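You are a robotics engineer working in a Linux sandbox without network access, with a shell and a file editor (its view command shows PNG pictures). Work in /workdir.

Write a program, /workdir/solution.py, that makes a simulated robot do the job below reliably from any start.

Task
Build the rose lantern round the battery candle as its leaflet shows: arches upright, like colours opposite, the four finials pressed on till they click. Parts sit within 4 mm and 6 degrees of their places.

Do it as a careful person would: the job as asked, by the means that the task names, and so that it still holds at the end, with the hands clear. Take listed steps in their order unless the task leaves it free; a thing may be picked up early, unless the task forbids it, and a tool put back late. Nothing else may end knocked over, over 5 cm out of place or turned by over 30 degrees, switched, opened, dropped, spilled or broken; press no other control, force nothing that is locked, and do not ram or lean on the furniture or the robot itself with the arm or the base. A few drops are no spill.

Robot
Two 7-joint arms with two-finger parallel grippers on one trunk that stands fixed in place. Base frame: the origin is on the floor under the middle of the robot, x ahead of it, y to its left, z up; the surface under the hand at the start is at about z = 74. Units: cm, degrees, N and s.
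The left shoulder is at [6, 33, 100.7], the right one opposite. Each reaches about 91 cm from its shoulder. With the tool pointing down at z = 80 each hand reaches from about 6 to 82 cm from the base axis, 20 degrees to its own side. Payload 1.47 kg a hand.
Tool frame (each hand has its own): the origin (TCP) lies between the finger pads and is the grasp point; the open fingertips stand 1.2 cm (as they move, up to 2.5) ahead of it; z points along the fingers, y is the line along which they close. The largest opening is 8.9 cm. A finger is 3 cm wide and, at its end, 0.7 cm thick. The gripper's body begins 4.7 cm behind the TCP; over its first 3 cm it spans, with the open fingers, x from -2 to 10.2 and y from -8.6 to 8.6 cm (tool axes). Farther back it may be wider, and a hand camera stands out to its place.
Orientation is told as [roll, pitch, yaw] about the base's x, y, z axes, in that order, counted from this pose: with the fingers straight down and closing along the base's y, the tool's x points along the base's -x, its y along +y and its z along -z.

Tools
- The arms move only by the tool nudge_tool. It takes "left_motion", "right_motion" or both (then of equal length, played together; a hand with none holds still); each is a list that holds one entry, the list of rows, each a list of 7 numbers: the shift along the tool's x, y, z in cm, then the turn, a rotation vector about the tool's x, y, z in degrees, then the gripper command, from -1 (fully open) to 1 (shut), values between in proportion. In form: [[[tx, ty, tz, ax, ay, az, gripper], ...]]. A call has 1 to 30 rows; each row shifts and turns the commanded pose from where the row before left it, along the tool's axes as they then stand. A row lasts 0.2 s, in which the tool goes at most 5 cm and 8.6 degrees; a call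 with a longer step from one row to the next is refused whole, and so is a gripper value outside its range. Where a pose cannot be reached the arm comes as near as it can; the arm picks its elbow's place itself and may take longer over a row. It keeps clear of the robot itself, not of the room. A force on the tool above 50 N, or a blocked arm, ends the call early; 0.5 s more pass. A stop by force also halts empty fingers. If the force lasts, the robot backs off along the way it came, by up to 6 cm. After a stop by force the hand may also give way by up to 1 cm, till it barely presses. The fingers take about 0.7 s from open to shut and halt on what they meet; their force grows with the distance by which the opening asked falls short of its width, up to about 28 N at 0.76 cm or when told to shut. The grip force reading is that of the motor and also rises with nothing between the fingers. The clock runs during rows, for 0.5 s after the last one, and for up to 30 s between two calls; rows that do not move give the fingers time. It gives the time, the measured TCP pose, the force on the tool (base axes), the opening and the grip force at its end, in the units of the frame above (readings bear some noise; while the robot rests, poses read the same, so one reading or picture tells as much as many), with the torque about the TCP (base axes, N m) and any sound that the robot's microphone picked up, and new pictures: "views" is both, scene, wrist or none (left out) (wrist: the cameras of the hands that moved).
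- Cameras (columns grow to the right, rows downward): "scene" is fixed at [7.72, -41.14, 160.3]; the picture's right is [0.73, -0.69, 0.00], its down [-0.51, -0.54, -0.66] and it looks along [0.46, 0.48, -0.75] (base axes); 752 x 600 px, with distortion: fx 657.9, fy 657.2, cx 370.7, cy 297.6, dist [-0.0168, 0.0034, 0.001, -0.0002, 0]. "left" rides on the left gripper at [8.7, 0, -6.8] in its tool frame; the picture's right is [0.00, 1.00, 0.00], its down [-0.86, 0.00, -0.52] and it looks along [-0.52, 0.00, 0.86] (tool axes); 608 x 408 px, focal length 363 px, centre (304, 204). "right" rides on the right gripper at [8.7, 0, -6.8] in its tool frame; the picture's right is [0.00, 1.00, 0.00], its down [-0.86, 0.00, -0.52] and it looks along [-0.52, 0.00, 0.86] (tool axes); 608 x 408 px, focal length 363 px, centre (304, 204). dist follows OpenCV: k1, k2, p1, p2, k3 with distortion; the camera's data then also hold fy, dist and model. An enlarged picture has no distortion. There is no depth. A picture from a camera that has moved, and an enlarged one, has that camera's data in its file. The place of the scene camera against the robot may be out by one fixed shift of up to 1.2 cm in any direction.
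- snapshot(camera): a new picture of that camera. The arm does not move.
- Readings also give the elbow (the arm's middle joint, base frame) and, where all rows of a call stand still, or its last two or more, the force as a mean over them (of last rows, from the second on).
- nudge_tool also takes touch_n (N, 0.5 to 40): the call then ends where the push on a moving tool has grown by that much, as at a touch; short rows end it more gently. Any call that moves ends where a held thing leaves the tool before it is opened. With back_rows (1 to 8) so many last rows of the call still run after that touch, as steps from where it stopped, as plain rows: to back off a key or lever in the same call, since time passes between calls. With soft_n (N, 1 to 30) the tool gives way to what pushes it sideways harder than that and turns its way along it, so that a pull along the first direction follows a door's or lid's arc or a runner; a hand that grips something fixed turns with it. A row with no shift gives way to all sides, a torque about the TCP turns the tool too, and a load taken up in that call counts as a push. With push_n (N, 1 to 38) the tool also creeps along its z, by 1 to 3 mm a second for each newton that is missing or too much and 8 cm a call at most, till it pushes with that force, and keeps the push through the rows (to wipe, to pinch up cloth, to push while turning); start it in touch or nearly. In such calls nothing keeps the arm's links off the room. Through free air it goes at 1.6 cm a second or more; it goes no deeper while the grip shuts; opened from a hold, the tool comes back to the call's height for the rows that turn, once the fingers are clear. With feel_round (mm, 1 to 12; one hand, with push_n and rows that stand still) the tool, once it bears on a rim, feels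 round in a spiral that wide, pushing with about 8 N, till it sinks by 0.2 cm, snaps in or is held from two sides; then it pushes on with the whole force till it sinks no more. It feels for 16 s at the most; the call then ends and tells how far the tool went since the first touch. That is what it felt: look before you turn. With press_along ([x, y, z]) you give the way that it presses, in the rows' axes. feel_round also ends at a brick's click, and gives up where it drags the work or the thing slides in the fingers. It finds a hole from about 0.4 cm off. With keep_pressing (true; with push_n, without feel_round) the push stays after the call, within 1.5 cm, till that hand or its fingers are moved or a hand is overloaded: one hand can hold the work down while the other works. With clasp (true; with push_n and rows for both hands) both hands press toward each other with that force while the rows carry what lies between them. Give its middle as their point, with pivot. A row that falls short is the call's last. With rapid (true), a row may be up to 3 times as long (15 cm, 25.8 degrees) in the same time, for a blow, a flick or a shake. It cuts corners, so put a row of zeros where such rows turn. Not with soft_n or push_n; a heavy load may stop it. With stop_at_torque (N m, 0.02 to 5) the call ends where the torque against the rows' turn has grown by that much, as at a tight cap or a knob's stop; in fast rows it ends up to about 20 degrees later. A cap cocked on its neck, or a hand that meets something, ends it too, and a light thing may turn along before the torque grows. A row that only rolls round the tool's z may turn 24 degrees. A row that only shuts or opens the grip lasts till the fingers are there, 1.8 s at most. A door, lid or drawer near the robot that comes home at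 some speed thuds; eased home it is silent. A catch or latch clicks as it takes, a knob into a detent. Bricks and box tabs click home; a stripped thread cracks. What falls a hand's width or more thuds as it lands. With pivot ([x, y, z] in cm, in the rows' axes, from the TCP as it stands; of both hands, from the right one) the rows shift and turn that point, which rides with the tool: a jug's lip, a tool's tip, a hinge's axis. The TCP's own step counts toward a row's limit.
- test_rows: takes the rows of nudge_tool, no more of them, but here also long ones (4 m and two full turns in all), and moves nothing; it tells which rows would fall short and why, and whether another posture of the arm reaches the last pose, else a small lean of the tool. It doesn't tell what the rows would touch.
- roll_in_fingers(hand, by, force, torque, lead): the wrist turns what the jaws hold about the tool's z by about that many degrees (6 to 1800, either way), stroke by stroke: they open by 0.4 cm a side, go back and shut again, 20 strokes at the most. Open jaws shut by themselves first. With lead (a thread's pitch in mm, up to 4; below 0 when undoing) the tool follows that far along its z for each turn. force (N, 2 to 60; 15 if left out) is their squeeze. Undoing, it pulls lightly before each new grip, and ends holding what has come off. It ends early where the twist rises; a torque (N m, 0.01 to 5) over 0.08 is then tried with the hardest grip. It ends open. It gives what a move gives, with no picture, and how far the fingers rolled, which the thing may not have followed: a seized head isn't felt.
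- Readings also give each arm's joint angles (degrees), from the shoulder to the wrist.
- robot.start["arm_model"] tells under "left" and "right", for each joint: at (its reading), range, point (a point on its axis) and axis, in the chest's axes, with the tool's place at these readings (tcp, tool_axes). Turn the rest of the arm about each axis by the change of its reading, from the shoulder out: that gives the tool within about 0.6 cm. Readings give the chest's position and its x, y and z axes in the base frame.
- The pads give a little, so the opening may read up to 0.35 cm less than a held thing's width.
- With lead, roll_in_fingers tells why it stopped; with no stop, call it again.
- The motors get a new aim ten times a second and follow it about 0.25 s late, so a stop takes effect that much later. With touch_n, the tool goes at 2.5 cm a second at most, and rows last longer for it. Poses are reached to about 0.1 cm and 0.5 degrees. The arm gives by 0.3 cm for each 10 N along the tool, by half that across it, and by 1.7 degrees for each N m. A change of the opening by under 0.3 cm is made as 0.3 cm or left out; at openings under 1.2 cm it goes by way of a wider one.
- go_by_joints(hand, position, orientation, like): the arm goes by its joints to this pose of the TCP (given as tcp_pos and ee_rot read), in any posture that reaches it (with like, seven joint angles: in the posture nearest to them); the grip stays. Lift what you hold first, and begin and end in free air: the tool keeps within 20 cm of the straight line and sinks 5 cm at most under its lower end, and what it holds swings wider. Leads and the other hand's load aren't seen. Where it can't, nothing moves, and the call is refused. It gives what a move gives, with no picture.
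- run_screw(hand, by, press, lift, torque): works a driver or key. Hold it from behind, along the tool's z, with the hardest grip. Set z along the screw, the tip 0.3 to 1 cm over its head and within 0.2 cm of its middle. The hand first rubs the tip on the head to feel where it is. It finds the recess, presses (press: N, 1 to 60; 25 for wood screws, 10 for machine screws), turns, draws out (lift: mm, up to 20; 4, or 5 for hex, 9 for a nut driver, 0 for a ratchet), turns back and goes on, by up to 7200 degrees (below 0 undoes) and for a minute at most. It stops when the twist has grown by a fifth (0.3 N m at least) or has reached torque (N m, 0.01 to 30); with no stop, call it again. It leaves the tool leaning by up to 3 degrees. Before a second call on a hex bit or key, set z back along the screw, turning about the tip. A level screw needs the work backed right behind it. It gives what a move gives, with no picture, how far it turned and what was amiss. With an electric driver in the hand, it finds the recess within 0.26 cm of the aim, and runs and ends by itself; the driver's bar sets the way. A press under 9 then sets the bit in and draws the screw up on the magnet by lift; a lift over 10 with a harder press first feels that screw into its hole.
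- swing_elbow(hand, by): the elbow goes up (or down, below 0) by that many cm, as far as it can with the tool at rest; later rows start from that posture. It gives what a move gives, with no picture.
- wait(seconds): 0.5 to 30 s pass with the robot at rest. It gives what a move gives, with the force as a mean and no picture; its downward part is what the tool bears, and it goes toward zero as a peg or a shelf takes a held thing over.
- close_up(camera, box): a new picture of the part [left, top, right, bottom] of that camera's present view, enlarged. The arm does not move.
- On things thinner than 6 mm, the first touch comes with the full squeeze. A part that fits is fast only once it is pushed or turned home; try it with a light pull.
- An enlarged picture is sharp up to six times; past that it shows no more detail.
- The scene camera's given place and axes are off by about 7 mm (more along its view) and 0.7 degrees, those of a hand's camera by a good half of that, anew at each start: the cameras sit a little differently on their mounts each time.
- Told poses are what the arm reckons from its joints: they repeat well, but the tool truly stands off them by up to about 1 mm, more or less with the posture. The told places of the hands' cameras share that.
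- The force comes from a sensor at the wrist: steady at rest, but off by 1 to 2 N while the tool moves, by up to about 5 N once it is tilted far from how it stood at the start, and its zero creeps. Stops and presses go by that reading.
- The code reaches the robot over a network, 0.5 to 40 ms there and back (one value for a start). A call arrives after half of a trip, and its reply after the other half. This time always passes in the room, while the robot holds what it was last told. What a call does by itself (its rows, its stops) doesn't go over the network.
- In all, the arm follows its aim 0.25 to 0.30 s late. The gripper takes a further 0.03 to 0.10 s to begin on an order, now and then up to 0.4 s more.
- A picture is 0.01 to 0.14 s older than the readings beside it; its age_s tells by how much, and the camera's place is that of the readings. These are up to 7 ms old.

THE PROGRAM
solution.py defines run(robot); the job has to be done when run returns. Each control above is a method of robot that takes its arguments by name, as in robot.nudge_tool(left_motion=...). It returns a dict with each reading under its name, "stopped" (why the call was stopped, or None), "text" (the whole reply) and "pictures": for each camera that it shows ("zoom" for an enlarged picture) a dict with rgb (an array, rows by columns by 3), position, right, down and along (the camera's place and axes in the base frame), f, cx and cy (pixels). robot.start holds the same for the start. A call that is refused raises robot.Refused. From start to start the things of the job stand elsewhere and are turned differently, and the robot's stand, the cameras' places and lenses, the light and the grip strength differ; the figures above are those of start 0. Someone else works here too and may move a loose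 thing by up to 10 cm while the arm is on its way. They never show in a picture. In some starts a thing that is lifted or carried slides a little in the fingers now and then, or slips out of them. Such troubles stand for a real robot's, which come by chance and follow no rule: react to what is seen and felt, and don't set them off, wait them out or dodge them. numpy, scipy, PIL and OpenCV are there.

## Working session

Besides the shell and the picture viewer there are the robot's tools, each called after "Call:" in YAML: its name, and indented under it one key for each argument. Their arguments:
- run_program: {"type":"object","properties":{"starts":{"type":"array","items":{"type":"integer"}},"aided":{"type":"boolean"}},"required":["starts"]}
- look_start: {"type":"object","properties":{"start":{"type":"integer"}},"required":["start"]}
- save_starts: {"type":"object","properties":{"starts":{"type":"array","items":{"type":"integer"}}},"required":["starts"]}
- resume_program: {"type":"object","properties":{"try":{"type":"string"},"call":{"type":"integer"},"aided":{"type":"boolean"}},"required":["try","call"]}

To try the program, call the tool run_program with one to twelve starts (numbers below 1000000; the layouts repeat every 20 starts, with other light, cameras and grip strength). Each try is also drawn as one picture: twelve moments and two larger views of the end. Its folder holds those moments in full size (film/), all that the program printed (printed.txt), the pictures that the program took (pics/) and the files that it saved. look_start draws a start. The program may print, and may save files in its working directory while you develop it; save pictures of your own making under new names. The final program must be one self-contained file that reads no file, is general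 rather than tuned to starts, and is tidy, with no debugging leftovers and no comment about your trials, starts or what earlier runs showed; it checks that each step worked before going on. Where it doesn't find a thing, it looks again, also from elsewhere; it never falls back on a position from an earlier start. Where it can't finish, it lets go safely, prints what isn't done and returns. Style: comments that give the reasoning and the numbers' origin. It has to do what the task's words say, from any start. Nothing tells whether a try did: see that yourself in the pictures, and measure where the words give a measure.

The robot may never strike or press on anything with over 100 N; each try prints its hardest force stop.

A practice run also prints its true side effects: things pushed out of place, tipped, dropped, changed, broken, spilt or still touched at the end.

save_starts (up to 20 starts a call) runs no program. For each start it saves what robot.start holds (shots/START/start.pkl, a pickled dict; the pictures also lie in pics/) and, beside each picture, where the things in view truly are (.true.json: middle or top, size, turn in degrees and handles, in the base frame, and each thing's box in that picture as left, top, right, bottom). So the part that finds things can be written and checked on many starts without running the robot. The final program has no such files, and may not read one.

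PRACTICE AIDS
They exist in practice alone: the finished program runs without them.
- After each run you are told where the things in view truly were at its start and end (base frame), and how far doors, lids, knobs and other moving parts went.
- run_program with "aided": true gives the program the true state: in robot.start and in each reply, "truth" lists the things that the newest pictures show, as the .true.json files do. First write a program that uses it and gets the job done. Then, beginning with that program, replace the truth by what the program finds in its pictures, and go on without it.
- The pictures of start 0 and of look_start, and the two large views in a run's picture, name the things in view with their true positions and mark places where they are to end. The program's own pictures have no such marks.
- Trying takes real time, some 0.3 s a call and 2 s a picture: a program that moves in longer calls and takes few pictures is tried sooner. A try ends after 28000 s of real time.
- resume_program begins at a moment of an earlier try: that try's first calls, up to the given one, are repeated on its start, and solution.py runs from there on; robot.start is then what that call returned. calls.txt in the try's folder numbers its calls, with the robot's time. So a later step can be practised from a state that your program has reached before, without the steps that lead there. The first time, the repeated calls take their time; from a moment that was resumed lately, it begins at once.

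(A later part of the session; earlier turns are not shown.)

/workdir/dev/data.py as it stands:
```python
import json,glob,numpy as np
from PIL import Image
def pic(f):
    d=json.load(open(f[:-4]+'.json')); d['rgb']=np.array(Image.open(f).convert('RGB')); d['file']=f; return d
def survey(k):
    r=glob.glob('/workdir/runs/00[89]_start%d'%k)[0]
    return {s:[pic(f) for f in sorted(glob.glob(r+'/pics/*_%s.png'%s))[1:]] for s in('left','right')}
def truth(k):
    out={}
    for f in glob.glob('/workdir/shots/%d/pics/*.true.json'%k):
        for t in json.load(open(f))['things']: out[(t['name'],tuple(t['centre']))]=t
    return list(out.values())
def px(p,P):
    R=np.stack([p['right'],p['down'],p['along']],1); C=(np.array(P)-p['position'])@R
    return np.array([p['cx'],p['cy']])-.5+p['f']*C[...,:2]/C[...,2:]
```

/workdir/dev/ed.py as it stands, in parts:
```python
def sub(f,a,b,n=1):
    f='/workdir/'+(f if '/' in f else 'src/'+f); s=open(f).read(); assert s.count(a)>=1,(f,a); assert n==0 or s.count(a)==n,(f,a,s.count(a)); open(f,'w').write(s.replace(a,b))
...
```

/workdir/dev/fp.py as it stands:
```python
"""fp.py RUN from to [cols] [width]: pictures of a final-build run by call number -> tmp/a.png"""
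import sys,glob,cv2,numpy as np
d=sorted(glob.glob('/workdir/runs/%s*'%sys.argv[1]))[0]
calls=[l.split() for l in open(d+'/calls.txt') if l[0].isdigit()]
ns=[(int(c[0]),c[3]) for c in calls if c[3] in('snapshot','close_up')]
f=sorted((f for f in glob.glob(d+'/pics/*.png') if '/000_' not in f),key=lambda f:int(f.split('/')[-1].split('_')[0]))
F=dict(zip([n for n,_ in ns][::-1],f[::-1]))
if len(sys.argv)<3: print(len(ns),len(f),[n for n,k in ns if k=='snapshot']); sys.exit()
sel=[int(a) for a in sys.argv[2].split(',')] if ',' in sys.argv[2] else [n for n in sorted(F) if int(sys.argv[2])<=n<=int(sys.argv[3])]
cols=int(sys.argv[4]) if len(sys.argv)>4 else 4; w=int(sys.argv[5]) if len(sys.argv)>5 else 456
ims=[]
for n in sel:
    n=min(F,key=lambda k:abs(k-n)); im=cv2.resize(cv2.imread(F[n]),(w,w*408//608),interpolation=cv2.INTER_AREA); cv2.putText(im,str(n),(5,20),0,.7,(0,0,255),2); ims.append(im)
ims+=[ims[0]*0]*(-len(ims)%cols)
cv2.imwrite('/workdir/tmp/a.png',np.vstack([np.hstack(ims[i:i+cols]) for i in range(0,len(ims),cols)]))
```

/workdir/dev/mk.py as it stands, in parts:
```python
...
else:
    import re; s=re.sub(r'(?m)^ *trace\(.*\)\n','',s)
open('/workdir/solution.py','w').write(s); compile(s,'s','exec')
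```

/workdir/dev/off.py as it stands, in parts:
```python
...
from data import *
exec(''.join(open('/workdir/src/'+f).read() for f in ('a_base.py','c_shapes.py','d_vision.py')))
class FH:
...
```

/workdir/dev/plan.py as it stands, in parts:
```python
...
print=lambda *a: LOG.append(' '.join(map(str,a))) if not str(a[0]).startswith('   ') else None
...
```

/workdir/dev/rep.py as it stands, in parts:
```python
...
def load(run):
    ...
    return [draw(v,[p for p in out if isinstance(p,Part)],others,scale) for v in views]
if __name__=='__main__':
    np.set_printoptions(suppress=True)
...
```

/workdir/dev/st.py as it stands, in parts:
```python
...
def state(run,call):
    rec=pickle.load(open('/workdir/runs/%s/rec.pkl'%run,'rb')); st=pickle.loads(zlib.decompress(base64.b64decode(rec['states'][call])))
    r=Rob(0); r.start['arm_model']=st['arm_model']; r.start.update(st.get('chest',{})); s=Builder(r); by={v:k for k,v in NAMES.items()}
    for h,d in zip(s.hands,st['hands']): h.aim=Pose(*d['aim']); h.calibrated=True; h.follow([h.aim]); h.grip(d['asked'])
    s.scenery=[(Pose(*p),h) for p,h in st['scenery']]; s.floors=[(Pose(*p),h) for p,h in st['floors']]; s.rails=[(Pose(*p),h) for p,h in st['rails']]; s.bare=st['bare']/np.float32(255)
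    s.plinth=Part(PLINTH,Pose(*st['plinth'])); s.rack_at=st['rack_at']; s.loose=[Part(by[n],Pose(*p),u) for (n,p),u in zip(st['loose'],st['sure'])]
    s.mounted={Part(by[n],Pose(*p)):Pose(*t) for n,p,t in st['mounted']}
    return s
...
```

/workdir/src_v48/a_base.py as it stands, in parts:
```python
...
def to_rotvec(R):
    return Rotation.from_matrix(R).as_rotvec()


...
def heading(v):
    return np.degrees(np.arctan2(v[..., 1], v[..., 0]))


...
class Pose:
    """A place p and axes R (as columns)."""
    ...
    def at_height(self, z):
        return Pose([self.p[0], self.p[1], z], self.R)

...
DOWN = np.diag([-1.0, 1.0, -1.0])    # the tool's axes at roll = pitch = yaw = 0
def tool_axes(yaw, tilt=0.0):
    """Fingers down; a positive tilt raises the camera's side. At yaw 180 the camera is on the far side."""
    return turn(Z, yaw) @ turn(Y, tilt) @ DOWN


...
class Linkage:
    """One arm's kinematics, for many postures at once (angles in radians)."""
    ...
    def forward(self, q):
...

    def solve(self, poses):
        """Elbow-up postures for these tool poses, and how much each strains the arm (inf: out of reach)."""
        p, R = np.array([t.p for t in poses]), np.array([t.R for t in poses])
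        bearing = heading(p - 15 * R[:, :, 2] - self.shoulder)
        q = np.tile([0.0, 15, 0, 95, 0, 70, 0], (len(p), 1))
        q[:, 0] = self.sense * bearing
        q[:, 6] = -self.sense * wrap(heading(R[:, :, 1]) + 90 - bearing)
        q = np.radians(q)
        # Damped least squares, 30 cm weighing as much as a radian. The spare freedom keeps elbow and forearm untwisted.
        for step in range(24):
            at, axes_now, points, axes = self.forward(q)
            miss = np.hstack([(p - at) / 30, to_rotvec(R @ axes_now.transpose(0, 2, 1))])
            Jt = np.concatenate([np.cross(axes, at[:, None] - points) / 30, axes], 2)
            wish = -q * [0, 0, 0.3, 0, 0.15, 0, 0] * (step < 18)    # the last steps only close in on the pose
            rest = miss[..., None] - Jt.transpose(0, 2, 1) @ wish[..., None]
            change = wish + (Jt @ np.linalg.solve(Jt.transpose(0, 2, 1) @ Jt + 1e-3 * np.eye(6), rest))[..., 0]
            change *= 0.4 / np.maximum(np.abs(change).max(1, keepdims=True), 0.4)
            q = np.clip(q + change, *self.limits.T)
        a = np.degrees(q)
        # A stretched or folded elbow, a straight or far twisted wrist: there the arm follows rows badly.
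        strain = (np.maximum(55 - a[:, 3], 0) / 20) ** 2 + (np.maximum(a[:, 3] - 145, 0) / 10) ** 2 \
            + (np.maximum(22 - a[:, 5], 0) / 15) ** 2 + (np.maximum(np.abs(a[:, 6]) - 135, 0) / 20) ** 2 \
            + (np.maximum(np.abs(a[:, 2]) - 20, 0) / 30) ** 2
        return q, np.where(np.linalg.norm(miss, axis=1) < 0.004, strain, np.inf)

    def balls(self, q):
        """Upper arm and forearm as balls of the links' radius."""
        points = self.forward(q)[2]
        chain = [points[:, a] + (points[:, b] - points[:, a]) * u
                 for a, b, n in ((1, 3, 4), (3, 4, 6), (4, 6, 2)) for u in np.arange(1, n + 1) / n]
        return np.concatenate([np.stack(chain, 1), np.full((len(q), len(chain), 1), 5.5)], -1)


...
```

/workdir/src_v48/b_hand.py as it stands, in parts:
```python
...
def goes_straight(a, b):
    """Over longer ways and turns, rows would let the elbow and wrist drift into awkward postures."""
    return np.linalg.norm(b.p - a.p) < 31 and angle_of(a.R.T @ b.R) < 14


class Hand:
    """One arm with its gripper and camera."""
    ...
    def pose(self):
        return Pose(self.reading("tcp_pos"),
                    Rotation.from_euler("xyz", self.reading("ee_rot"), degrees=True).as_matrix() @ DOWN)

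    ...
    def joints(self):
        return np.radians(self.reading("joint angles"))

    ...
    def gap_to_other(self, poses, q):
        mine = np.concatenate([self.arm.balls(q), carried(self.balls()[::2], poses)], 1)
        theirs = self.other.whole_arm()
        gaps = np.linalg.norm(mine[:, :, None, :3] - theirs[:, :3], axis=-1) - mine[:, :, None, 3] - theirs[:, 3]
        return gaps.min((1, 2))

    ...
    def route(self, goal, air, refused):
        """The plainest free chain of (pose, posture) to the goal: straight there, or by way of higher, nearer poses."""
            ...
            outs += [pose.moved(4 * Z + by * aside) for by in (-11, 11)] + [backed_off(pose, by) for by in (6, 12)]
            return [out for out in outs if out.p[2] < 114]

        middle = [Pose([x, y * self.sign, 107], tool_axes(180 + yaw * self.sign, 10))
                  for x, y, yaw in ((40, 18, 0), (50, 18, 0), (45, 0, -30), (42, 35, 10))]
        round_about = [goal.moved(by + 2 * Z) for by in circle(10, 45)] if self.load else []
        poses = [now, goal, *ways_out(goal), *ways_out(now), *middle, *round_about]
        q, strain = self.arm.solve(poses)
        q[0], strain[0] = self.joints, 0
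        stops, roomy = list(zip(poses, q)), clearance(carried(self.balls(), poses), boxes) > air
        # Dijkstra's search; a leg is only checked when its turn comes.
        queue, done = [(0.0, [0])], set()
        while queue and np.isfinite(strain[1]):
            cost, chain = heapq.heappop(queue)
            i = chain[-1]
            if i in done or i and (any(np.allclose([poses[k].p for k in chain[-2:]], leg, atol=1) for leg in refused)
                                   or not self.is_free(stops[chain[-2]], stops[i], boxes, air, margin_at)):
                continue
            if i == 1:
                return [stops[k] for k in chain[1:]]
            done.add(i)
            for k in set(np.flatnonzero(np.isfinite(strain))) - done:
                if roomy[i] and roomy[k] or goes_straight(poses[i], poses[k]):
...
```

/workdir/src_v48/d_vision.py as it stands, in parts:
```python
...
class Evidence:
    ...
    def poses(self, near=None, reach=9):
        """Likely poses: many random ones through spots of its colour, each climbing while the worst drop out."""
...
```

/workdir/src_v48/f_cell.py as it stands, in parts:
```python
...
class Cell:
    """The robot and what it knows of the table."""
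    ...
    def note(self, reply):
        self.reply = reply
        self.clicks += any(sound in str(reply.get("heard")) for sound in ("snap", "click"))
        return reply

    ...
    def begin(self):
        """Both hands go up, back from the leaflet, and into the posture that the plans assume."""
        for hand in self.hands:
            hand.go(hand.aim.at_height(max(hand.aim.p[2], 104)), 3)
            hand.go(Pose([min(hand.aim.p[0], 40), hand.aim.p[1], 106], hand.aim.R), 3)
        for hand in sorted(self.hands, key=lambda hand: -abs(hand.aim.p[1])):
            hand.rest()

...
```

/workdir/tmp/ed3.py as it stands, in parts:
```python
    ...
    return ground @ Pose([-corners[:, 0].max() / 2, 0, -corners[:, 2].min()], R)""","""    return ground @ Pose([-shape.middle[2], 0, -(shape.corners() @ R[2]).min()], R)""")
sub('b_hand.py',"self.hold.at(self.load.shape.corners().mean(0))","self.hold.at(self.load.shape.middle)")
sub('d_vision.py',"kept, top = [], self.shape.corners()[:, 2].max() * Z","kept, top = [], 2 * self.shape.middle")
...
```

View /workdir/runs/048_start329/film.png

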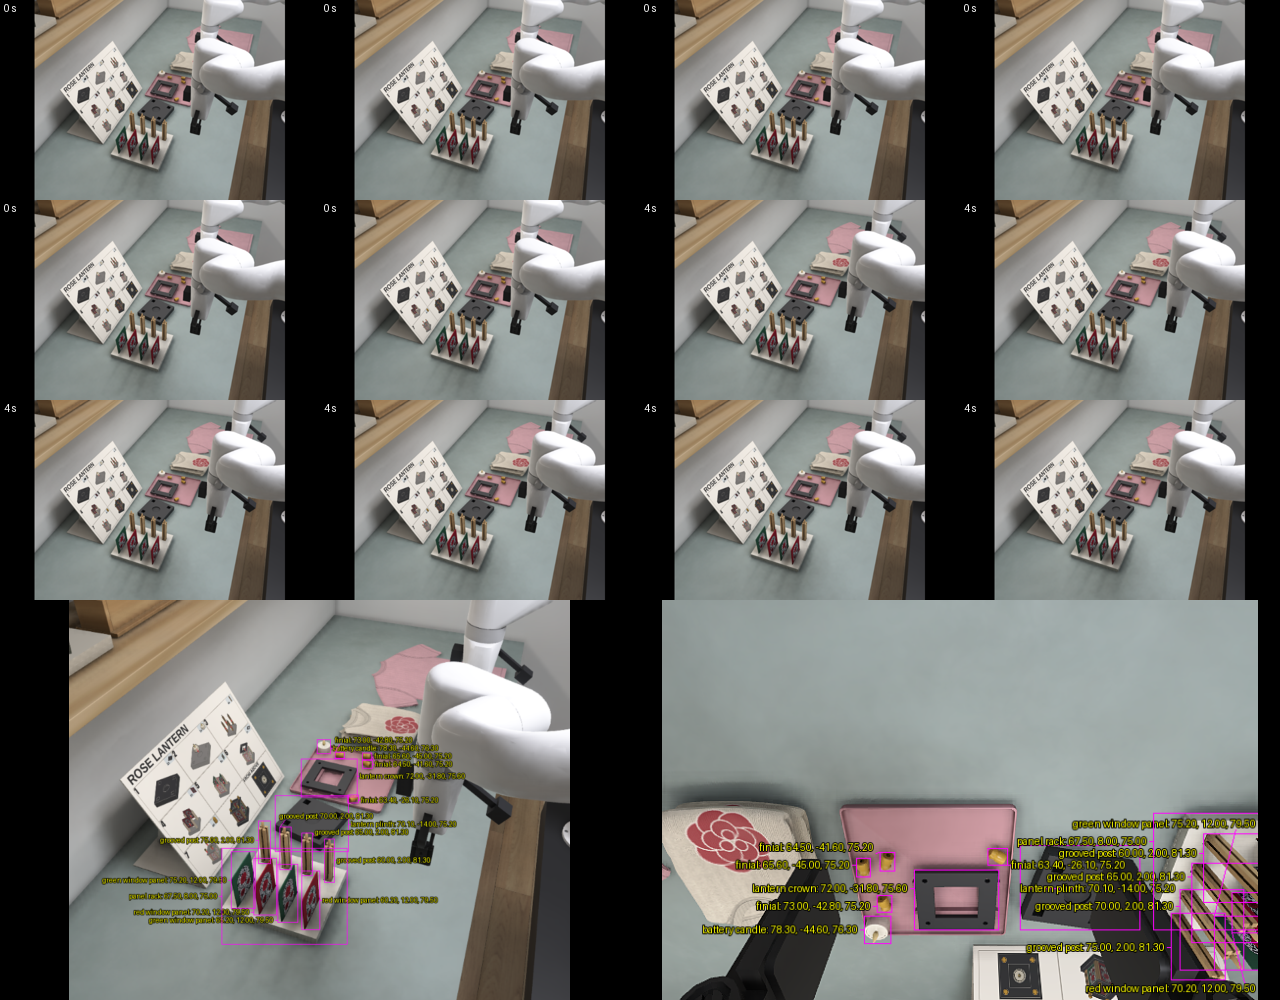

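Call:
save_starts:
  starts: [329]

```text
shots/329: start.pkl, pics/000_scene.true.json, pics/000_right.true.json, pics/000_left.true.json
```

```bash
cd /workdir; python - <<'E'
import pickle,glob
for d in ['329','9','0','1','2','3','4','5']:
    s=pickle.load(open(f'shots/{d}/start.pkl','rb'))
    print(d,[ (s[h+'_tcp_pos'],s[h+'_ee_rot'],s[h+'_joint angles']) for h in ('left','right')])
print(s['arm_model']['left']['range'], s['arm_model']['right']['range'])
E
head -c 1500 dev/plan.py; head -c 1200 dev/mot.py; du -sh shots/329
```

```text
329 [([44.45, 12.78, 103.18], [0.1, 0.1, 0.0], [56.2, -9.5, -26.3, 115.4, -4.4, 73.3, -148.6]), ([52.01, -30.72, 99.33], [0.0, 0.0, 0.0], [-83.4, 33.6, 101.6, 113.6, -33.9, 76.6, -150.7])]
9 [([40.3, 53.59, 107.99], [0.1, 0.2, -0.2], [-75.9, -19.9, 37.3, 113.8, 11.8, 82.5, 138.0]), ([45.47, -35.24, 105.97], [0.0, 0.0, 0.0], [-59.8, -25.4, 45.9, 117.7, 18.2, 81.0, 160.2])]
0 [([45.05, 66.76, 103.04], [0.0, -0.1, 0.0], [-29.8, 7.4, -11.9, 97.7, 1.6, 74.9, 138.0]), ([55.59, -33.07, 100.75], [0.0, 0.0, 0.0], [105.5, -35.9, -86.4, 103.7, -36.3, 81.0, -153.4])]
1 [([48.35, 22.7, 100.14], [0.0, -0.1, 0.1], [93.4, -26.6, -68.6, 118.4, -25.8, 73.6, -145.1]), ([40.99, -21.51, 103.86], [0.2, 0.0, 0.0], [79.0, -35.3, -47.0, 125.2, -25.2, 81.3, -138.2])]
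2 [([43.82, 14.75, 103.75], [0.0, 0.1, 0.1], [40.2, -11.7, -13.1, 117.4, -2.7, 74.1, -151.8]), ([47.37, -29.5, 104.01], [0.0, 0.0, 0.0], [66.5, -22.3, -52.3, 117.4, -18.0, 77.3, -159.5])]
3 [([37.41, 57.87, 109.12], [0.0, -0.1, 0.0], [-49.1, -15.2, 9.2, 112.1, 2.4, 82.9, 139.4]), ([44.88, -24.75, 108.32], [0.0, 0.0, 0.0], [95.1, -42.3, -57.0, 111.6, -34.4, 93.9, -136.3])]
4 [([34.62, 60.94, 106.82], [-0.1, 0.1, -0.1], [-53.5, -15.4, 8.0, 116.1, 2.2, 79.3, 133.6]), ([43.9, -14.79, 102.63], [0.0, 0.1, -0.1], [83.3, -18.7, -50.6, 118.6, -14.9, 74.2, -141.5])]
5 [([49.36, 20.27, 98.77], [0.0, -0.1, 0.0], [100.4, -21.8, -75.3, 117.2, -22.5, 70.0, -145.9]), ([47.87, -26.98, 99.54], [0.0, 0.0, -0.1], [75.8, -21.9, -59.9, 122.2, -20.0, 70.3, -155.1])]
[[-175.0, 175.0], [-116.0, 118.0], [-175.0, 175.0], [-3.0, 181.0], [-175.0, 175.0], [-95.0, 178.0], [-175.0, 175.0]] [[-175.0, 175.0], [-116.0, 118.0], [-175.0, 175.0], [-3.0, 181.0], [-175.0, 175.0], [-95.0, 178.0], [-175.0, 175.0]]
"""plan.py K...: runs the job's planning on layouts with ideal perception and motion"""
import sys,pickle,time,glob
sys.path.insert(0,'/workdir/dev')
from data import *
import off
exec(''.join(open(f).read() for f in sorted(glob.glob('/workdir/src/[a-g]_*.py'))))
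np.set_printoptions(suppress=True,linewidth=200)
V=0
class Rob:
    class Refused(Exception): pass
    def __init__(s,k):
        s.start=pickle.load(open('/workdir/shots/%d/start.pkl'%k,'rb')); s.state={a:b for a,b in s.start.items() if a!='pictures'}; s.state['stopped']=None; s.n=0
    def put(s,side,pose,q):
        s.state[side+'_tcp_pos']=pose.p; s.state[side+'_ee_rot']=Rotation.from_matrix(pose.R@DOWN).as_euler('xyz',degrees=True); s.state[side+'_joint angles']=np.degrees(q); return s.state
    def go_by_joints(s,hand,position,like,orientation):
        s.n+=1; return s.put(hand,Pose(position,Rotation.from_euler('xyz',orientation,degrees=True).as_matrix()@DOWN),np.radians(like))
LOG=[]
def follow(h,poses,**o):
    if not poses: return False
    if o.get("touch_n")==3: return True
    q,st=h.arm.solve(poses)
    if not np.isfinite(st).all() and h.cell.scenery is not UNSEEN: LOG.append('UNREACH %s %s'%(h.side,poses[-1].p.round()))
    h.robot.n+=1; h.cell.note(h.robot.put(h.side,poses[-1],q[-1])); h.aim=poses[-1]; return False
def grip(h,w):
    h.asked=w; h.robot.state[h.side+'_gripper_width']=w if w else getattr(h.cell,'want',0); h.cell.note(h.robot.state)
Hand.follow=follow; Hand.grip=grip; Hand.look=lambda h,class Hand:
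    def __init__(s,robot,side):
        s.r=robot; s.side=side; s.last=robot.start; s.k=Kin(robot.start,side)
        s.g=1-2*min(1,robot.start[side+'_gripper_width']/8.89)
        s.p,s.R=s.meas()
    def meas(s): return np.array(s.last[s.side+'_tcp_pos']),rot_of(s.last[s.side+'_ee_rot'])
    def rows(s,p,R,step=4.,turn=8.):
        rv=Rot.from_matrix(s.R.T@R).as_rotvec(degrees=True)
        n=int(max(1,np.ceil(np.linalg.norm(p-s.p)/step),np.ceil(np.linalg.norm(rv)/turn)))
        out=[];Rc=s.R
        for i in range(n):
            out.append([*(Rc.T@(p-s.p)/n),*(rv/n),s.g]); Rc=Rc@Rot.from_rotvec(rv/n,degrees=True).as_matrix()
        return [[float(v) for v in r] for r in out]
    def show(s,tag,p,R):
        mp,mR=s.meas(); L=s.last; k=s.side
        print(k,tag,L['time_s'],np.round(p,2),'err',(mp-p).round(2),Rot.from_matrix(R.T@mR).as_rotvec(degrees=True).round(1),'F',L[k+'_ft_force'],'w',L[k+'_gripper_width'],L[k+'_finger_force'],np.round(L[k+'_joint angles']).astype(int),L['stopped'],{a:b for a,b in L.items() if not a.startswith(('left_','right_','chest','time_s','text','pictures','truth','stopped'))})
    def go(s,p,R=None,step=4.,turn=8.,**kw):
        p=np.ar4.1M	shots/329
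```

Call:
save_starts:
  starts: [1000,1001,1002,1003,1004,1005,1006,1007,1008,1009,1010,1011,1012,1013,1014,1015,1016,1017,1018,1019]

```text
shots/1000: start.pkl, pics/000_scene.true.json, pics/000_right.true.json, pics/000_left.true.json
shots/1001: start.pkl, pics/000_scene.true.json, pics/000_right.true.json, pics/000_left.true.json
shots/1002: start.pkl, pics/000_scene.true.json, pics/000_right.true.json, pics/000_left.true.json
shots/1003: start.pkl, pics/000_scene.true.json, pics/000_right.true.json, pics/000_left.true.json
shots/1004: start.pkl, pics/000_scene.true.json, pics/000_right.true.json, pics/000_left.true.json
shots/1005: start.pkl, pics/000_scene.true.json, pics/000_right.true.json, pics/000_left.true.json
shots/1006: start.pkl, pics/000_scene.true.json, pics/000_right.true.json, pics/000_left.true.json
shots/1007: start.pkl, pics/000_scene.true.json, pics/000_right.true.json, pics/000_left.true.json
shots/1008: start.pkl, pics/000_scene.true.json, pics/000_right.true.json, pics/000_left.true.json
shots/1009: start.pkl, pics/000_scene.true.json, pics/000_right.true.json, pics/000_left.true.json
shots/1010: start.pkl, pics/000_scene.true.json, pics/000_right.true.json, pics/000_left.true.json
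shots/1011: start.pkl, pics/000_scene.true.json, pics/000_right.true.json, pics/000_left.true.json
shots/1012: start.pkl, pics/000_scene.true.json, pics/000_right.true.json, pics/000_left.true.json
shots/1013: start.pkl, pics/000_scene.true.json, pics/000_right.true.json, pics/000_left.true.json
shots/1014: start.pkl, pics/000_scene.true.json, pics/000_right.true.json, pics/000_left.true.json
shots/1015: start.pkl, pics/000_scene.true.json, pics/000_right.true.json, pics/000_left.true.json
shots/1016: start.pkl, pics/000_scene.true.json, pics/000_right.true.json, pics/000_left.true.json
shots/1017: start.pkl, pics/000_scene.true.json, pics/000_right.true.json, pics/000_left.true.json
shots/1018: start.pkl, pics/000_scene.true.json, pics/000_right.true.json, pics/000_left.true.json
shots/1019: start.pkl, pics/000_scene.true.json, pics/000_right.true.json, pics/000_left.true.json
```

```bash
cd /workdir; cat > dev/beg.py <<'E'
"""beg.py: the opening move, offline, from saved and synthetic start postures"""
import sys,pickle,time,glob,re
src=''.join(open(f).read() for f in sorted(glob.glob('/workdir/src/[a-g]_*.py')))
exec(re.sub(r'(?m)^ *trace\(.*\)\n','',src))
np.set_printoptions(suppress=True,linewidth=200)
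def jac(arm,q):
    at,R,pts,ax=arm.forward(q[None]); return at[0],R[0],np.concatenate([np.cross(ax[0],at-pts[0])/30,ax[0]],1).T
def track(arm,q,pose,null=None):
    for i in range(30):
        at,R,J=jac(arm,q); e=np.r_[(pose.p-at)/30,to_rotvec(pose.R@R.T)]
        if np.linalg.norm(e)<1e-4: break
        d=J.T@np.linalg.solve(J@J.T+1e-4*np.eye(6),e); q=q+d*min(1,.2/np.abs(d).max())
    return q
class Rob:
    class Refused(Exception): pass
    def __init__(s,start):
        s.start=start; s.state={a:b for a,b in start.items() if a!='pictures'}; s.state['stopped']=None; s.log=[]; s.arm={k:Linkage(start,k) for k in('left','right')}
    def put(s,side,pose,q):
        s.state=dict(s.state); s.state[side+'_tcp_pos']=pose.p; s.state[side+'_ee_rot']=Rotation.from_matrix(pose.R@DOWN).as_euler('xyz',degrees=True); s.state[side+'_joint angles']=np.degrees(q); return s.state
    def go_by_joints(s,hand,position,like,orientation):
        s.log.append((hand[0]+'J',np.round(position).tolist(),np.round(like).tolist())); return s.put(hand,Pose(position,Rotation.from_euler('xyz',orientation,degrees=True).as_matrix()@DOWN),np.radians(like))
def follow(h,poses,**o):
    if not poses: return False
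    q=h.joints
    for p in poses: q=track(h.arm,q,p)
    h.robot.log.append((h.side[0]+'L',poses[-1].p.round().tolist(),np.degrees(q).round().tolist())); h.cell.note(h.robot.put(h.side,poses[-1],q)); h.aim=poses[-1]; return False
Hand.follow=follow
def load(k):
    s=pickle.load(open('/workdir/shots/%s/start.pkl'%k,'rb')); s.pop('pictures'); return s
def trial(s):
    r=Rob(s); c=Cell(r)
    try: c.begin(); return True,r,c
    except Trouble as e: r.log.append(str(e)); return False,r,c
KS=sorted(int(d.split('/')[-1]) for d in glob.glob('/workdir/shots/*'))
if __name__=='__main__':
    for k in KS:
        s=load(k); ok,r,c=trial(s)
        print(k,ok,len(r.log),[(np.round(s[h+'_tcp_pos']).astype(int).tolist(),np.round(s[h+'_joint angles']).astype(int).tolist()) for h in('left','right')])
        if not ok: print(*r.log,sep='\n')
E
python dev/beg.py
```

```text
0 True 6 [([45, 67, 103], [-30, 7, -12, 98, 2, 75, 138]), ([56, -33, 101], [106, -36, -86, 104, -36, 81, -153])]
1 True 6 [([48, 23, 100], [93, -27, -69, 118, -26, 74, -145]), ([41, -22, 104], [79, -35, -47, 125, -25, 81, -138])]
2 True 6 [([44, 15, 104], [40, -12, -13, 117, -3, 74, -152]), ([47, -30, 104], [66, -22, -52, 117, -18, 77, -160])]
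3 True 6 [([37, 58, 109], [-49, -15, 9, 112, 2, 83, 139]), ([45, -25, 108], [95, -42, -57, 112, -34, 94, -136])]
4 True 6 [([35, 61, 107], [-54, -15, 8, 116, 2, 79, 134]), ([44, -15, 103], [83, -19, -51, 119, -15, 74, -142])]
5 True 6 [([49, 20, 99], [100, -22, -75, 117, -22, 70, -146]), ([48, -27, 100], [76, -22, -60, 122, -20, 70, -155])]
6 True 6 [([44, 25, 103], [72, -30, -49, 123, -23, 79, -148]), ([37, -12, 109], [61, -21, -21, 116, -8, 83, -139])]
7 True 6 [([48, 23, 100], [94, -26, -69, 119, -26, 73, -145]), ([43, -18, 107], [82, -28, -48, 117, -21, 83, -139])]
8 True 6 [([35, 61, 102], [-54, -15, 8, 123, 2, 72, 134]), ([43, -18, 100], [82, -27, -51, 126, -22, 73, -139])]
9 True 6 [([40, 54, 108], [-76, -20, 37, 114, 12, 82, 138]), ([45, -35, 106], [-60, -25, 46, 118, 18, 81, 160])]
10 True 6 [([45, 20, 103], [74, -20, -49, 120, -16, 74, -148]), ([48, -25, 102], [95, -35, -67, 117, -33, 80, -142])]
11 True 6 [([47, 25, 102], [76, -24, -55, 120, -20, 75, -151]), ([44, -15, 106], [86, -22, -51, 114, -17, 80, -140])]
12 True 6 [([35, 61, 108], [-53, -15, 8, 113, 2, 82, 134]), ([43, -17, 101], [82, -24, -51, 124, -20, 72, -140])]
13 True 6 [([36, 14, 108], [61, -26, -23, 120, -10, 84, -138]), ([43, -18, 106], [83, -27, -49, 117, -20, 82, -139])]
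14 True 6 [([41, 21, 109], [37, -21, -15, 116, -5, 84, -156]), ([43, -16, 107], [85, -23, -50, 114, -18, 82, -140])]
15 True 6 [([45, 67, 99], [-38, 8, -4, 104, 0, 68, 139]), ([48, -26, 101], [100, -48, -67, 118, -44, 87, -135])]
16 True 6 [([45, 10, 103], [28, -5, 3, 112, 0, 73, -150]), ([44, -31, 101], [68, -34, -52, 126, -27, 77, -153])]
17 True 6 [([35, 61, 108], [-54, -15, 8, 115, 2, 80, 134]), ([42, -19, 107], [82, -29, -48, 117, -21, 83, -139])]
18 True 6 [([41, 22, 108], [37, -23, -15, 120, -6, 82, -156]), ([37, -12, 108], [61, -21, -22, 118, -8, 82, -138])]
19 True 6 [([41, 21, 108], [63, -25, -34, 118, -14, 84, -147]), ([43, -17, 107], [84, -26, -49, 114, -19, 84, -140])]
329 False 5 [([44, 13, 103], [56, -10, -26, 115, -4, 73, -149]), ([52, -31, 99], [-83, 34, 102, 114, -34, 77, -151])]
('lL', [44.0, 13.0, 104.0], [56.0, -10.0, -26.0, 114.0, -4.0, 75.0, -149.0])
('lL', [40.0, 13.0, 106.0], [57.0, -18.0, -23.0, 118.0, -7.0, 78.0, -143.0])
('rL', [52.0, -31.0, 104.0], [-84.0, 32.0, 105.0, 107.0, -31.0, 83.0, -152.0])
('rL', [40.0, -31.0, 106.0], [-107.0, 47.0, 134.0, 125.0, -32.0, 91.0, -144.0])
the right hand has no free way
1000 True 6 [([45, 67, 101], [-38, 8, -3, 101, 0, 72, 139]), ([42, -19, 104], [81, -28, -49, 122, -21, 78, -139])]
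1001 True 6 [([42, 20, 104], [38, -20, -16, 125, -6, 75, -155]), ([43, -17, 106], [84, -26, -50, 117, -20, 81, -139])]
1002 True 6 [([49, 61, 101], [-11, 8, -23, 100, 3, 72, 145]), ([42, -33, 104], [-65, -40, 49, 125, 29, 84, 153])]
1003 True 6 [([37, 58, 109], [-49, -15, 9, 112, 2, 83, 139]), ([42, -19, 107], [82, -30, -47, 118, -22, 84, -139])]
1004 True 6 [([46, 27, 102], [84, -34, -60, 121, -30, 78, -146]), ([44, -21, 105], [98, -42, -59, 116, -35, 89, -132])]
1005 True 6 [([45, 66, 101], [-37, 7, -3, 100, 0, 72, 140]), ([41, -22, 109], [79, -35, -44, 117, -23, 90, -139])]
1006 True 6 [([33, 63, 102], [-56, -15, 8, 123, 2, 72, 130]), ([43, -17, 101], [83, -23, -51, 123, -19, 73, -140])]
1007 True 6 [([56, 24, 100], [120, -38, -91, 101, -38, 81, -143]), ([42, -19, 102], [81, -30, -49, 126, -23, 76, -139])]
1008 True 6 [([41, 22, 109], [53, -25, -27, 117, -11, 86, -151]), ([44, -14, 104], [83, -17, -50, 116, -14, 76, -142])]
1009 True 6 [([44, 13, 101], [44, -9, -15, 119, -2, 70, -150]), ([29, -66, 104], [-30, -16, -22, 121, -6, 75, 131])]
1010 True 6 [([45, 67, 104], [-30, 7, -12, 97, 2, 76, 138]), ([43, -16, 104], [83, -23, -50, 119, -18, 77, -140])]
1011 True 6 [([41, 22, 107], [37, -24, -16, 122, -6, 81, -157]), ([44, -15, 103], [83, -19, -50, 118, -15, 75, -141])]
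1012 True 6 [([41, 22, 108], [37, -23, -15, 120, -6, 82, -156]), ([41, -21, 109], [80, -32, -45, 116, -22, 88, -140])]
1013 True 6 [([44, 16, 103], [40, -13, -14, 120, -3, 72, -152]), ([41, -21, 102], [79, -33, -48, 128, -25, 77, -138])]
1014 True 6 [([47, 22, 101], [79, -19, -56, 121, -17, 71, -150]), ([44, -15, 100], [83, -20, -52, 124, -17, 70, -141])]
1015 True 6 [([47, 19, 99], [38, -7, -18, 121, -3, 66, -159]), ([41, -22, 108], [78, -34, -45, 119, -23, 87, -139])]
1016 True 6 [([38, 9, 108], [50, -16, -12, 114, -3, 82, -141]), ([40, -23, 106], [76, -39, -44, 124, -26, 86, -139])]
1017 True 6 [([47, 22, 99], [81, -21, -59, 123, -19, 69, -149]), ([43, -17, 105], [85, -25, -51, 118, -19, 79, -139])]
1018 True 6 [([32, 64, 103], [-58, -15, 7, 122, 2, 74, 129]), ([44, -13, 99], [53, -9, -24, 121, -4, 67, -150])]
1019 True 6 [([33, 62, 99], [-19, -16, -26, 128, -7, 67, 139]), ([43, -17, 103], [82, -25, -50, 121, -20, 77, -140])]
```

```bash
cd /workdir; cat > dev/beg2.py <<'E'
exec(open('/workdir/dev/beg.py').read().split("if __name__")[0])
s=load(329); ok,r,c=trial(s); h=c.hands[1]
goal=Pose([30,-54,104],tool_axes(180-40)); q,st=h.arm.solve([goal,h.aim]); print(np.degrees(q).round(),st,np.degrees(h.joints).round())
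f=Hand.is_free
def g(s,a,b,*k):
    o=f(s,a,b,*k); print(a[0].p.round(),b[0].p.round(),goes_straight(a[0],b[0]),o); return o
Hand.is_free=g
print(h.route(goal,2,[]))
u=np.linspace(0,1,11)[:,None]; Q=h.joints+u*(q[0]-h.joints); print(h.arm.forward(Q)[0].round())
print(h.gap_to_other([h.aim],h.joints[None]), h.gap_to_other([h.aim],q[1:]))
E
python dev/beg2.py
```

```text
[[ -41.  -32.   -0.  134.    0.   78.   -1.]
 [  14.  -27.   -8.  127.   -4.   80. -170.]] [ 0. inf] [-107.   47.  134.  125.  -32.   91. -144.]
[ 40. -31. 106.] [ 38. -61. 108.] False False
[ 40. -31. 106.] [ 30. -54. 112.] False False
[ 40. -31. 106.] [ 30. -54. 110.] False False
[ 40. -31. 106.] [ 30. -54. 108.] False False
[ 40. -31. 106.] [ 30. -54. 104.] False False
[ 40. -31. 106.] [ 24. -49. 109.] False False
[ 40. -31. 106.] [ 22. -47. 108.] False False
[ 40. -31. 106.] [ 42. -35. 107.] False False
[ 40. -31. 106.] [ 50. -18. 107.] False False
[ 40. -31. 106.] [ 45.   0. 107.] False False
[ 40. -31. 106.] [ 40. -18. 107.] False False
[]
[[ 40. -31. 106.]
 [ 40. -31.  99.]
 [ 39. -32.  94.]
 [ 37. -35.  90.]
 [ 35. -38.  88.]
 [ 34. -42.  88.]
 [ 33. -45.  89.]
 [ 33. -48.  92.]
 [ 32. -51.  96.]
 [ 31. -53. 100.]
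 [ 30. -54. 104.]]
[27.16765471] [27.16765471]
```

```bash
cd /workdir; cat > dev/beg3.py <<'E'
exec(open('/workdir/dev/beg.py').read().split("if __name__")[0])
import collections
rng=np.random.default_rng(int(sys.argv[2]) if len(sys.argv)>2 else 0); base=[load(k) for k in KS]; n=0; bad=0; calls=collections.Counter()
while n<int(sys.argv[1]):
    s=dict(base[rng.integers(len(base))]); side=('left','right')[rng.integers(2)]; sg=1 if side=='left' else -1
    arm=Linkage(s,side); pose=Pose([rng.uniform(30,57),sg*rng.uniform(9,67),rng.uniform(98,110)],DOWN)
    q=np.radians([rng.uniform(-170,170),rng.uniform(-50,50),rng.uniform(-170,170),115,0,75,rng.uniform(-170,170)])
    for _ in range(4): q=track(arm,q,pose)
    q=(q+np.pi)%(2*np.pi)-np.pi; p,R,pts,_=arm.forward(q[None]); lim=np.radians(s['arm_model'][side]['range'])
    if np.linalg.norm(p[0]-pose.p)>.1 or (q<lim[:,0]+.15).any() or (q>lim[:,1]-.15).any() or pts[0,3,2]<118 or abs(q[4])>1.2 or q[5]<0: continue
    s[side+'_tcp_pos']=pose.p; s[side+'_ee_rot']=[0,0,0]; s[side+'_joint angles']=np.degrees(q)
    c=Cell(Rob(s))
    if c.hands[0].gap_to_other([c.hands[0].aim],c.hands[0].joints[None])[0]<6: continue
    n+=1; ok,r,c=trial(s); calls[len(r.log) if ok else 'bad']+=1
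    if not ok:
        bad+=1
        if bad<14: print(side,pose.p.round(),np.degrees(q).round(),'->',np.degrees(c.hands[sg<0].joints).round(),r.log[-1])
print(n,bad,calls)
E
time python dev/beg3.py 150
python - <<'E'
import sys; sys.path.insert(0,'dev')
from ed import sub
sub('a_base.py','''    def solve(self, poses):
        """Elbow-up postures for these tool poses, and how much each strains the arm (inf: out of reach)."""
''','''    def solve(self, poses, near=None):
        """Postures for these tool poses, elbow up or near to given ones, and their strain (inf: out of reach)."""
''')
sub('a_base.py','''        q = np.radians(q)
        # Damped''','''        q, untwist = (np.radians(q), 18) if near is None else (near, 0)
        # Damped''')
sub('a_base.py','''* (step < 18)    # the last''','''* (step < untwist)    # the last''')
sub('b_hand.py','''        q[0], strain[0] = self.joints, 0
        stops,''','''        q[0], strain[0] = self.joints, 0
        # From a twisted shoulder the joints' even way sags. As a last resort, stops along it are lifted again.
        along = np.linspace(q[0], q[1], 6)[1:-1]
        lifted = [Pose(p, R).at_height(max(now.p[2], goal.p[2])) for p, R in zip(*self.arm.forward(along)[:2])]
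        along, twist = self.arm.solve(lifted, along)
        poses, q, strain = poses + lifted, np.vstack([q, along]), np.r_[strain, twist + 15]
        stops,''')
E
time python dev/beg3.py 150; python - <<'E'
exec(open('/workdir/dev/beg.py').read().split("if __name__")[0])
ok,r,c=trial(load(329)); print(ok,*r.log,sep='\n')
E
```

```text
right [ 44. -29. 110.] [-101.   37.  129.  112.  -28.   93. -147.] -> [-107.   45.  134.  125.  -30.   90. -142.] the right hand has no free way
left [ 50.  19. 103.] [-148.    3.  165.  111.   -1.   73. -162.] -> [-146.   22.  170.  123.   -4.   79. -154.] the right hand has no free way
right [ 52. -32. 104.] [  81.   47. -108.  106.   44.   91.  147.] -> [ 102.   56. -131.  124.   39.   98.  141.] the right hand has no free way
left [ 46.  65. 107.] [159.  -6. 161.  94.   2.  80. 140.] -> [-41. -31.   0. 134.  -0.  78.  -1.] the right hand has no free way
left [ 43.  43. 107.] [ 140.   21. -159.  119.    7.   81.  158.] -> [-41. -31.   0. 134.  -0.  78.  -1.] the right hand has no free way
left [ 52.  35. 107.] [  68.   56. -114.   98.   52.  105.  138.] -> [  87.   65. -131.  123.   46.  106.  128.] the left hand has no free way
left [ 45.  66. 107.] [  76.  -19. -103.   91.  -18.   85.  154.] -> [-41. -31.   0. 134.  -0.  78.  -1.] the right hand has no free way
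left [ 40.  28. 109.] [ 103.   56. -132.  117.   39.  103.  146.] -> [ 105.   58. -130.  123.   41.  100.  145.] the left hand has no free way
right [ 42. -34.  98.] [-121.   37.  130.  134.  -29.   74. -156.] -> [-123.   41.  138.  126.  -26.   87. -156.] the right hand has no free way
left [ 42.  36. 102.] [ 120.   33. -136.  128.   22.   78.  154.] -> [ 122.   37. -141.  126.   22.   85.  152.] the left hand has no free way
right [ 36. -29. 101.] [ 117.   59. -134.  137.   38.   91.  147.] -> [ 116.   57. -138.  130.   35.   97.  148.] the right hand has no free way
right [ 53. -37. 106.] [ -87.   34.  104.  103.  -33.   87. -159.] -> [-114.   49.  133.  125.  -34.   93. -152.] the right hand has no free way
right [ 37. -37. 109.] [ 135.   37. -154.  125.   15.   89.  156.] -> [ 135.   37. -153.  130.   16.   84.  155.] the right hand has no free way
150 14 Counter({6: 87, 7: 49, 'bad': 14})
right [ 44. -29. 110.] [-101.   37.  129.  112.  -28.   93. -147.] -> [-107.   45.  134.  125.  -30.   90. -142.] the right hand has no free way
left [ 50.  19. 103.] [-148.    3.  165.  111.   -1.   73. -162.] -> [-146.   22.  170.  123.   -4.   79. -154.] the right hand has no free way
left [ 46.  65. 107.] [159.  -6. 161.  94.   2.  80. 140.] -> [-41. -31.   0. 134.  -0.  78.  -1.] the right hand has no free way
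left [ 43.  43. 107.] [ 140.   21. -159.  119.    7.   81.  158.] -> [-41. -31.   0. 134.  -0.  78.  -1.] the right hand has no free way
left [ 45.  66. 107.] [  76.  -19. -103.   91.  -18.   85.  154.] -> [-41. -31.   0. 134.  -0.  78.  -1.] the right hand has no free way
right [ 42. -34.  98.] [-121.   37.  130.  134.  -29.   74. -156.] -> [-123.   41.  138.  126.  -26.   87. -156.] the right hand has no free way
left [ 42.  36. 102.] [ 120.   33. -136.  128.   22.   78.  154.] -> [ 122.   37. -141.  126.   22.   85.  152.] the left hand has no free way
right [ 36. -29. 101.] [ 117.   59. -134.  137.   38.   91.  147.] -> [ 116.   57. -138.  130.   35.   97.  148.] the right hand has no free way
right [ 53. -37. 106.] [ -87.   34.  104.  103.  -33.   87. -159.] -> [-114.   49.  133.  125.  -34.   93. -152.] the right hand has no free way
right [ 37. -37. 109.] [ 135.   37. -154.  125.   15.   89.  156.] -> [ 135.   37. -153.  130.   16.   84.  155.] the right hand has no free way
left [ 40.  30. 101.] [  83.  -56.  -54.  131.  -42.   90. -134.] -> [  84.  -54.  -49.  124.  -38.   97. -135.] the right hand has no free way
150 11 Counter({6: 87, 7: 49, 'bad': 11, 8: 3})
False
('lL', [44.0, 13.0, 104.0], [56.0, -10.0, -26.0, 114.0, -4.0, 75.0, -149.0])
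('lL', [40.0, 13.0, 106.0], [57.0, -18.0, -23.0, 118.0, -7.0, 78.0, -143.0])
('rL', [52.0, -31.0, 104.0], [-84.0, 32.0, 105.0, 107.0, -31.0, 83.0, -152.0])
('rL', [40.0, -31.0, 106.0], [-107.0, 47.0, 134.0, 125.0, -32.0, 91.0, -144.0])
the right hand has no free way
real	0m38.642s
user	0m38.743s
sys	0m0.071s

real	0m44.080s
user	0m44.187s
sys	0m0.080s
```

```bash
cd /workdir; cp src_v48/a_base.py src_v48/b_hand.py src/; python - <<'E'
import sys; sys.path.insert(0,'dev')
from ed import sub
sub('a_base.py','''    def balls(self, q):
        """Upper arm''','''    def unwinding(self, start, end):
        """Two postures that lead out of a twisted shoulder, which would sag on the joints' even way to the end.

        With the upper arm upright, the first and third joints turn against each other while the hand keeps its place.
        """
        bearing = self.sense * heading(self.forward(start[None])[0][0] - self.shoulder)
        a, b = np.degrees([start, end])
        return np.radians([[bearing - twist, 0, twist, 95, 0, 85, roll]
                           for twist, roll in (((bearing + a[2] - a[0]) / 2, (a[6] + b[6]) / 2), (0, b[6]))])

    def balls(self, q):
        """Upper arm''')
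sub('b_hand.py','''        q[0], strain[0] = self.joints, 0
        stops,''','''        q[0], strain[0] = self.joints, 0
        if abs(q[0, 2]) > np.radians(45):    # planned postures have under half of that twist
            last_resort = self.arm.unwinding(q[0], q[1])
            poses += [Pose(*pose) for pose in zip(*self.arm.forward(last_resort)[:2])]
            q, strain = np.vstack([q, last_resort]), np.r_[strain, 15, 15]
        stops,''')
E
time python dev/beg3.py 300; python - <<'E'
exec(open('/workdir/dev/beg.py').read().split("if __name__")[0])
ok,r,c=trial(load(329)); print(ok,*r.log,sep='\n')
E
```

```text
300 0 Counter({6: 170, 7: 125, 8: 5})
True
('lL', [44.0, 13.0, 104.0], [56.0, -10.0, -26.0, 114.0, -4.0, 75.0, -149.0])
('lL', [40.0, 13.0, 106.0], [57.0, -18.0, -23.0, 118.0, -7.0, 78.0, -143.0])
('rL', [52.0, -31.0, 104.0], [-84.0, 32.0, 105.0, 107.0, -31.0, 83.0, -152.0])
('rL', [40.0, -31.0, 106.0], [-107.0, 47.0, 134.0, 125.0, -32.0, 91.0, -144.0])
('rJ', [54.0, -30.0, 110.0], [-119.0, 0.0, 122.0, 95.0, 0.0, 85.0, -72.0])
('rJ', [30.0, -54.0, 104.0], [-41.0, -32.0, -0.0, 134.0, 0.0, 78.0, -1.0])
('lJ', [30.0, 54.0, 104.0], [-41.0, -31.0, 0.0, 134.0, -0.0, 78.0, -1.0])
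real	1m37.172s
user	1m36.055s
sys	0m0.072s
```

Call:
save_starts:
  starts: [1020,1021,1022,1023,1024,1025,1026,1027,1028,1029,1030,1031,1032,1033,1034,1035,1036,1037,1038,1039]

```text
shots/1020: start.pkl, pics/000_scene.true.json, pics/000_right.true.json, pics/000_left.true.json
shots/1021: start.pkl, pics/000_scene.true.json, pics/000_right.true.json, pics/000_left.true.json
shots/1022: start.pkl, pics/000_scene.true.json, pics/000_right.true.json, pics/000_left.true.json
shots/1023: start.pkl, pics/000_scene.true.json, pics/000_right.true.json, pics/000_left.true.json
shots/1024: start.pkl, pics/000_scene.true.json, pics/000_right.true.json, pics/000_left.true.json
shots/1025: start.pkl, pics/000_scene.true.json, pics/000_right.true.json, pics/000_left.true.json
shots/1026: start.pkl, pics/000_scene.true.json, pics/000_right.true.json, pics/000_left.true.json
shots/1027: start.pkl, pics/000_scene.true.json, pics/000_right.true.json, pics/000_left.true.json
shots/1028: start.pkl, pics/000_scene.true.json, pics/000_right.true.json, pics/000_left.true.json
shots/1029: start.pkl, pics/000_scene.true.json, pics/000_right.true.json, pics/000_left.true.json
shots/1030: start.pkl, pics/000_scene.true.json, pics/000_right.true.json, pics/000_left.true.json
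shots/1031: start.pkl, pics/000_scene.true.json, pics/000_right.true.json, pics/000_left.true.json
shots/1032: start.pkl, pics/000_scene.true.json, pics/000_right.true.json, pics/000_left.true.json
shots/1033: start.pkl, pics/000_scene.true.json, pics/000_right.true.json, pics/000_left.true.json
shots/1034: start.pkl, pics/000_scene.true.json, pics/000_right.true.json, pics/000_left.true.json
shots/1035: start.pkl, pics/000_scene.true.json, pics/000_right.true.json, pics/000_left.true.json
shots/1036: start.pkl, pics/000_scene.true.json, pics/000_right.true.json, pics/000_left.true.json
shots/1037: start.pkl, pics/000_scene.true.json, pics/000_right.true.json, pics/000_left.true.json
shots/1038: start.pkl, pics/000_scene.true.json, pics/000_right.true.json, pics/000_left.true.json
shots/1039: start.pkl, pics/000_scene.true.json, pics/000_right.true.json, pics/000_left.true.json
```

Call:
save_starts:
  starts: [1049,1069,1089,1109,1129,1149,1169,1189,1209,1229,1042,1062,1082,1102,1122,1056,1076,1096,1116,1136]

```text
shots/1049: start.pkl, pics/000_scene.true.json, pics/000_right.true.json, pics/000_left.true.json
shots/1069: start.pkl, pics/000_scene.true.json, pics/000_right.true.json, pics/000_left.true.json
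shots/1089: start.pkl, pics/000_scene.true.json, pics/000_right.true.json, pics/000_left.true.json
shots/1109: start.pkl, pics/000_scene.true.json, pics/000_right.true.json, pics/000_left.true.json
shots/1129: start.pkl, pics/000_scene.true.json, pics/000_right.true.json, pics/000_left.true.json
shots/1149: start.pkl, pics/000_scene.true.json, pics/000_right.true.json, pics/000_left.true.json
shots/1169: start.pkl, pics/000_scene.true.json, pics/000_right.true.json, pics/000_left.true.json
shots/1189: start.pkl, pics/000_scene.true.json, pics/000_right.true.json, pics/000_left.true.json
shots/1209: start.pkl, pics/000_scene.true.json, pics/000_right.true.json, pics/000_left.true.json
shots/1229: start.pkl, pics/000_scene.true.json, pics/000_right.true.json, pics/000_left.true.json
shots/1042: start.pkl, pics/000_scene.true.json, pics/000_right.true.json, pics/000_left.true.json
shots/1062: start.pkl, pics/000_scene.true.json, pics/000_right.true.json, pics/000_left.true.json
shots/1082: start.pkl, pics/000_scene.true.json, pics/000_right.true.json, pics/000_left.true.json
shots/1102: start.pkl, pics/000_scene.true.json, pics/000_right.true.json, pics/000_left.true.json
shots/1122: start.pkl, pics/000_scene.true.json, pics/000_right.true.json, pics/000_left.true.json
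shots/1056: start.pkl, pics/000_scene.true.json, pics/000_right.true.json, pics/000_left.true.json
shots/1076: start.pkl, pics/000_scene.true.json, pics/000_right.true.json, pics/000_left.true.json
shots/1096: start.pkl, pics/000_scene.true.json, pics/000_right.true.json, pics/000_left.true.json
shots/1116: start.pkl, pics/000_scene.true.json, pics/000_right.true.json, pics/000_left.true.json
shots/1136: start.pkl, pics/000_scene.true.json, pics/000_right.true.json, pics/000_left.true.json
```

```bash
cd /workdir; python - <<'E'
exec(open('/workdir/dev/beg.py').read().split("if __name__")[0])
for k in KS:
    if k<1020: continue
    s=load(k); ok,r,c=trial(s)
    if not ok or len(r.log)>6 or any(s[h+'_joint angles'][1]>15 for h in ('left','right')): print(k,ok,len(r.log),[(np.round(s[h+'_tcp_pos']).astype(int).tolist(),np.round(s[h+'_joint angles']).astype(int).tolist()) for h in('left','right')])
print(len(KS))
E
python dev/fp.py 048_start322
```

```text
1030 True 7 [([45, 67, 103], [-27, 8, -15, 97, 2, 76, 138]), ([61, -27, 99], [-52, 42, 82, 92, -42, 84, -147])]
1037 True 7 [([35, 61, 102], [-54, -15, 8, 124, 2, 71, 134]), ([57, -22, 99], [-55, 40, 88, 100, -40, 81, -140])]
81
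150 150 [8, 10, 12, 15, 17, 19, 62, 65, 87, 89, 91, 93, 97, 99, 101, 103, 135, 137, 158, 160, 177, 179, 199, 224, 249, 274, 303, 305, 307, 309, 313, 315, 317, 319, 322, 324, 326, 328, 331, 333, 335, 337, 356, 358, 360, 362, 366, 368, 370, 372]
```

```bash
cd /workdir; python dev/fp.py 048_start322 296 385 6 316
```

```text
(no output)
```

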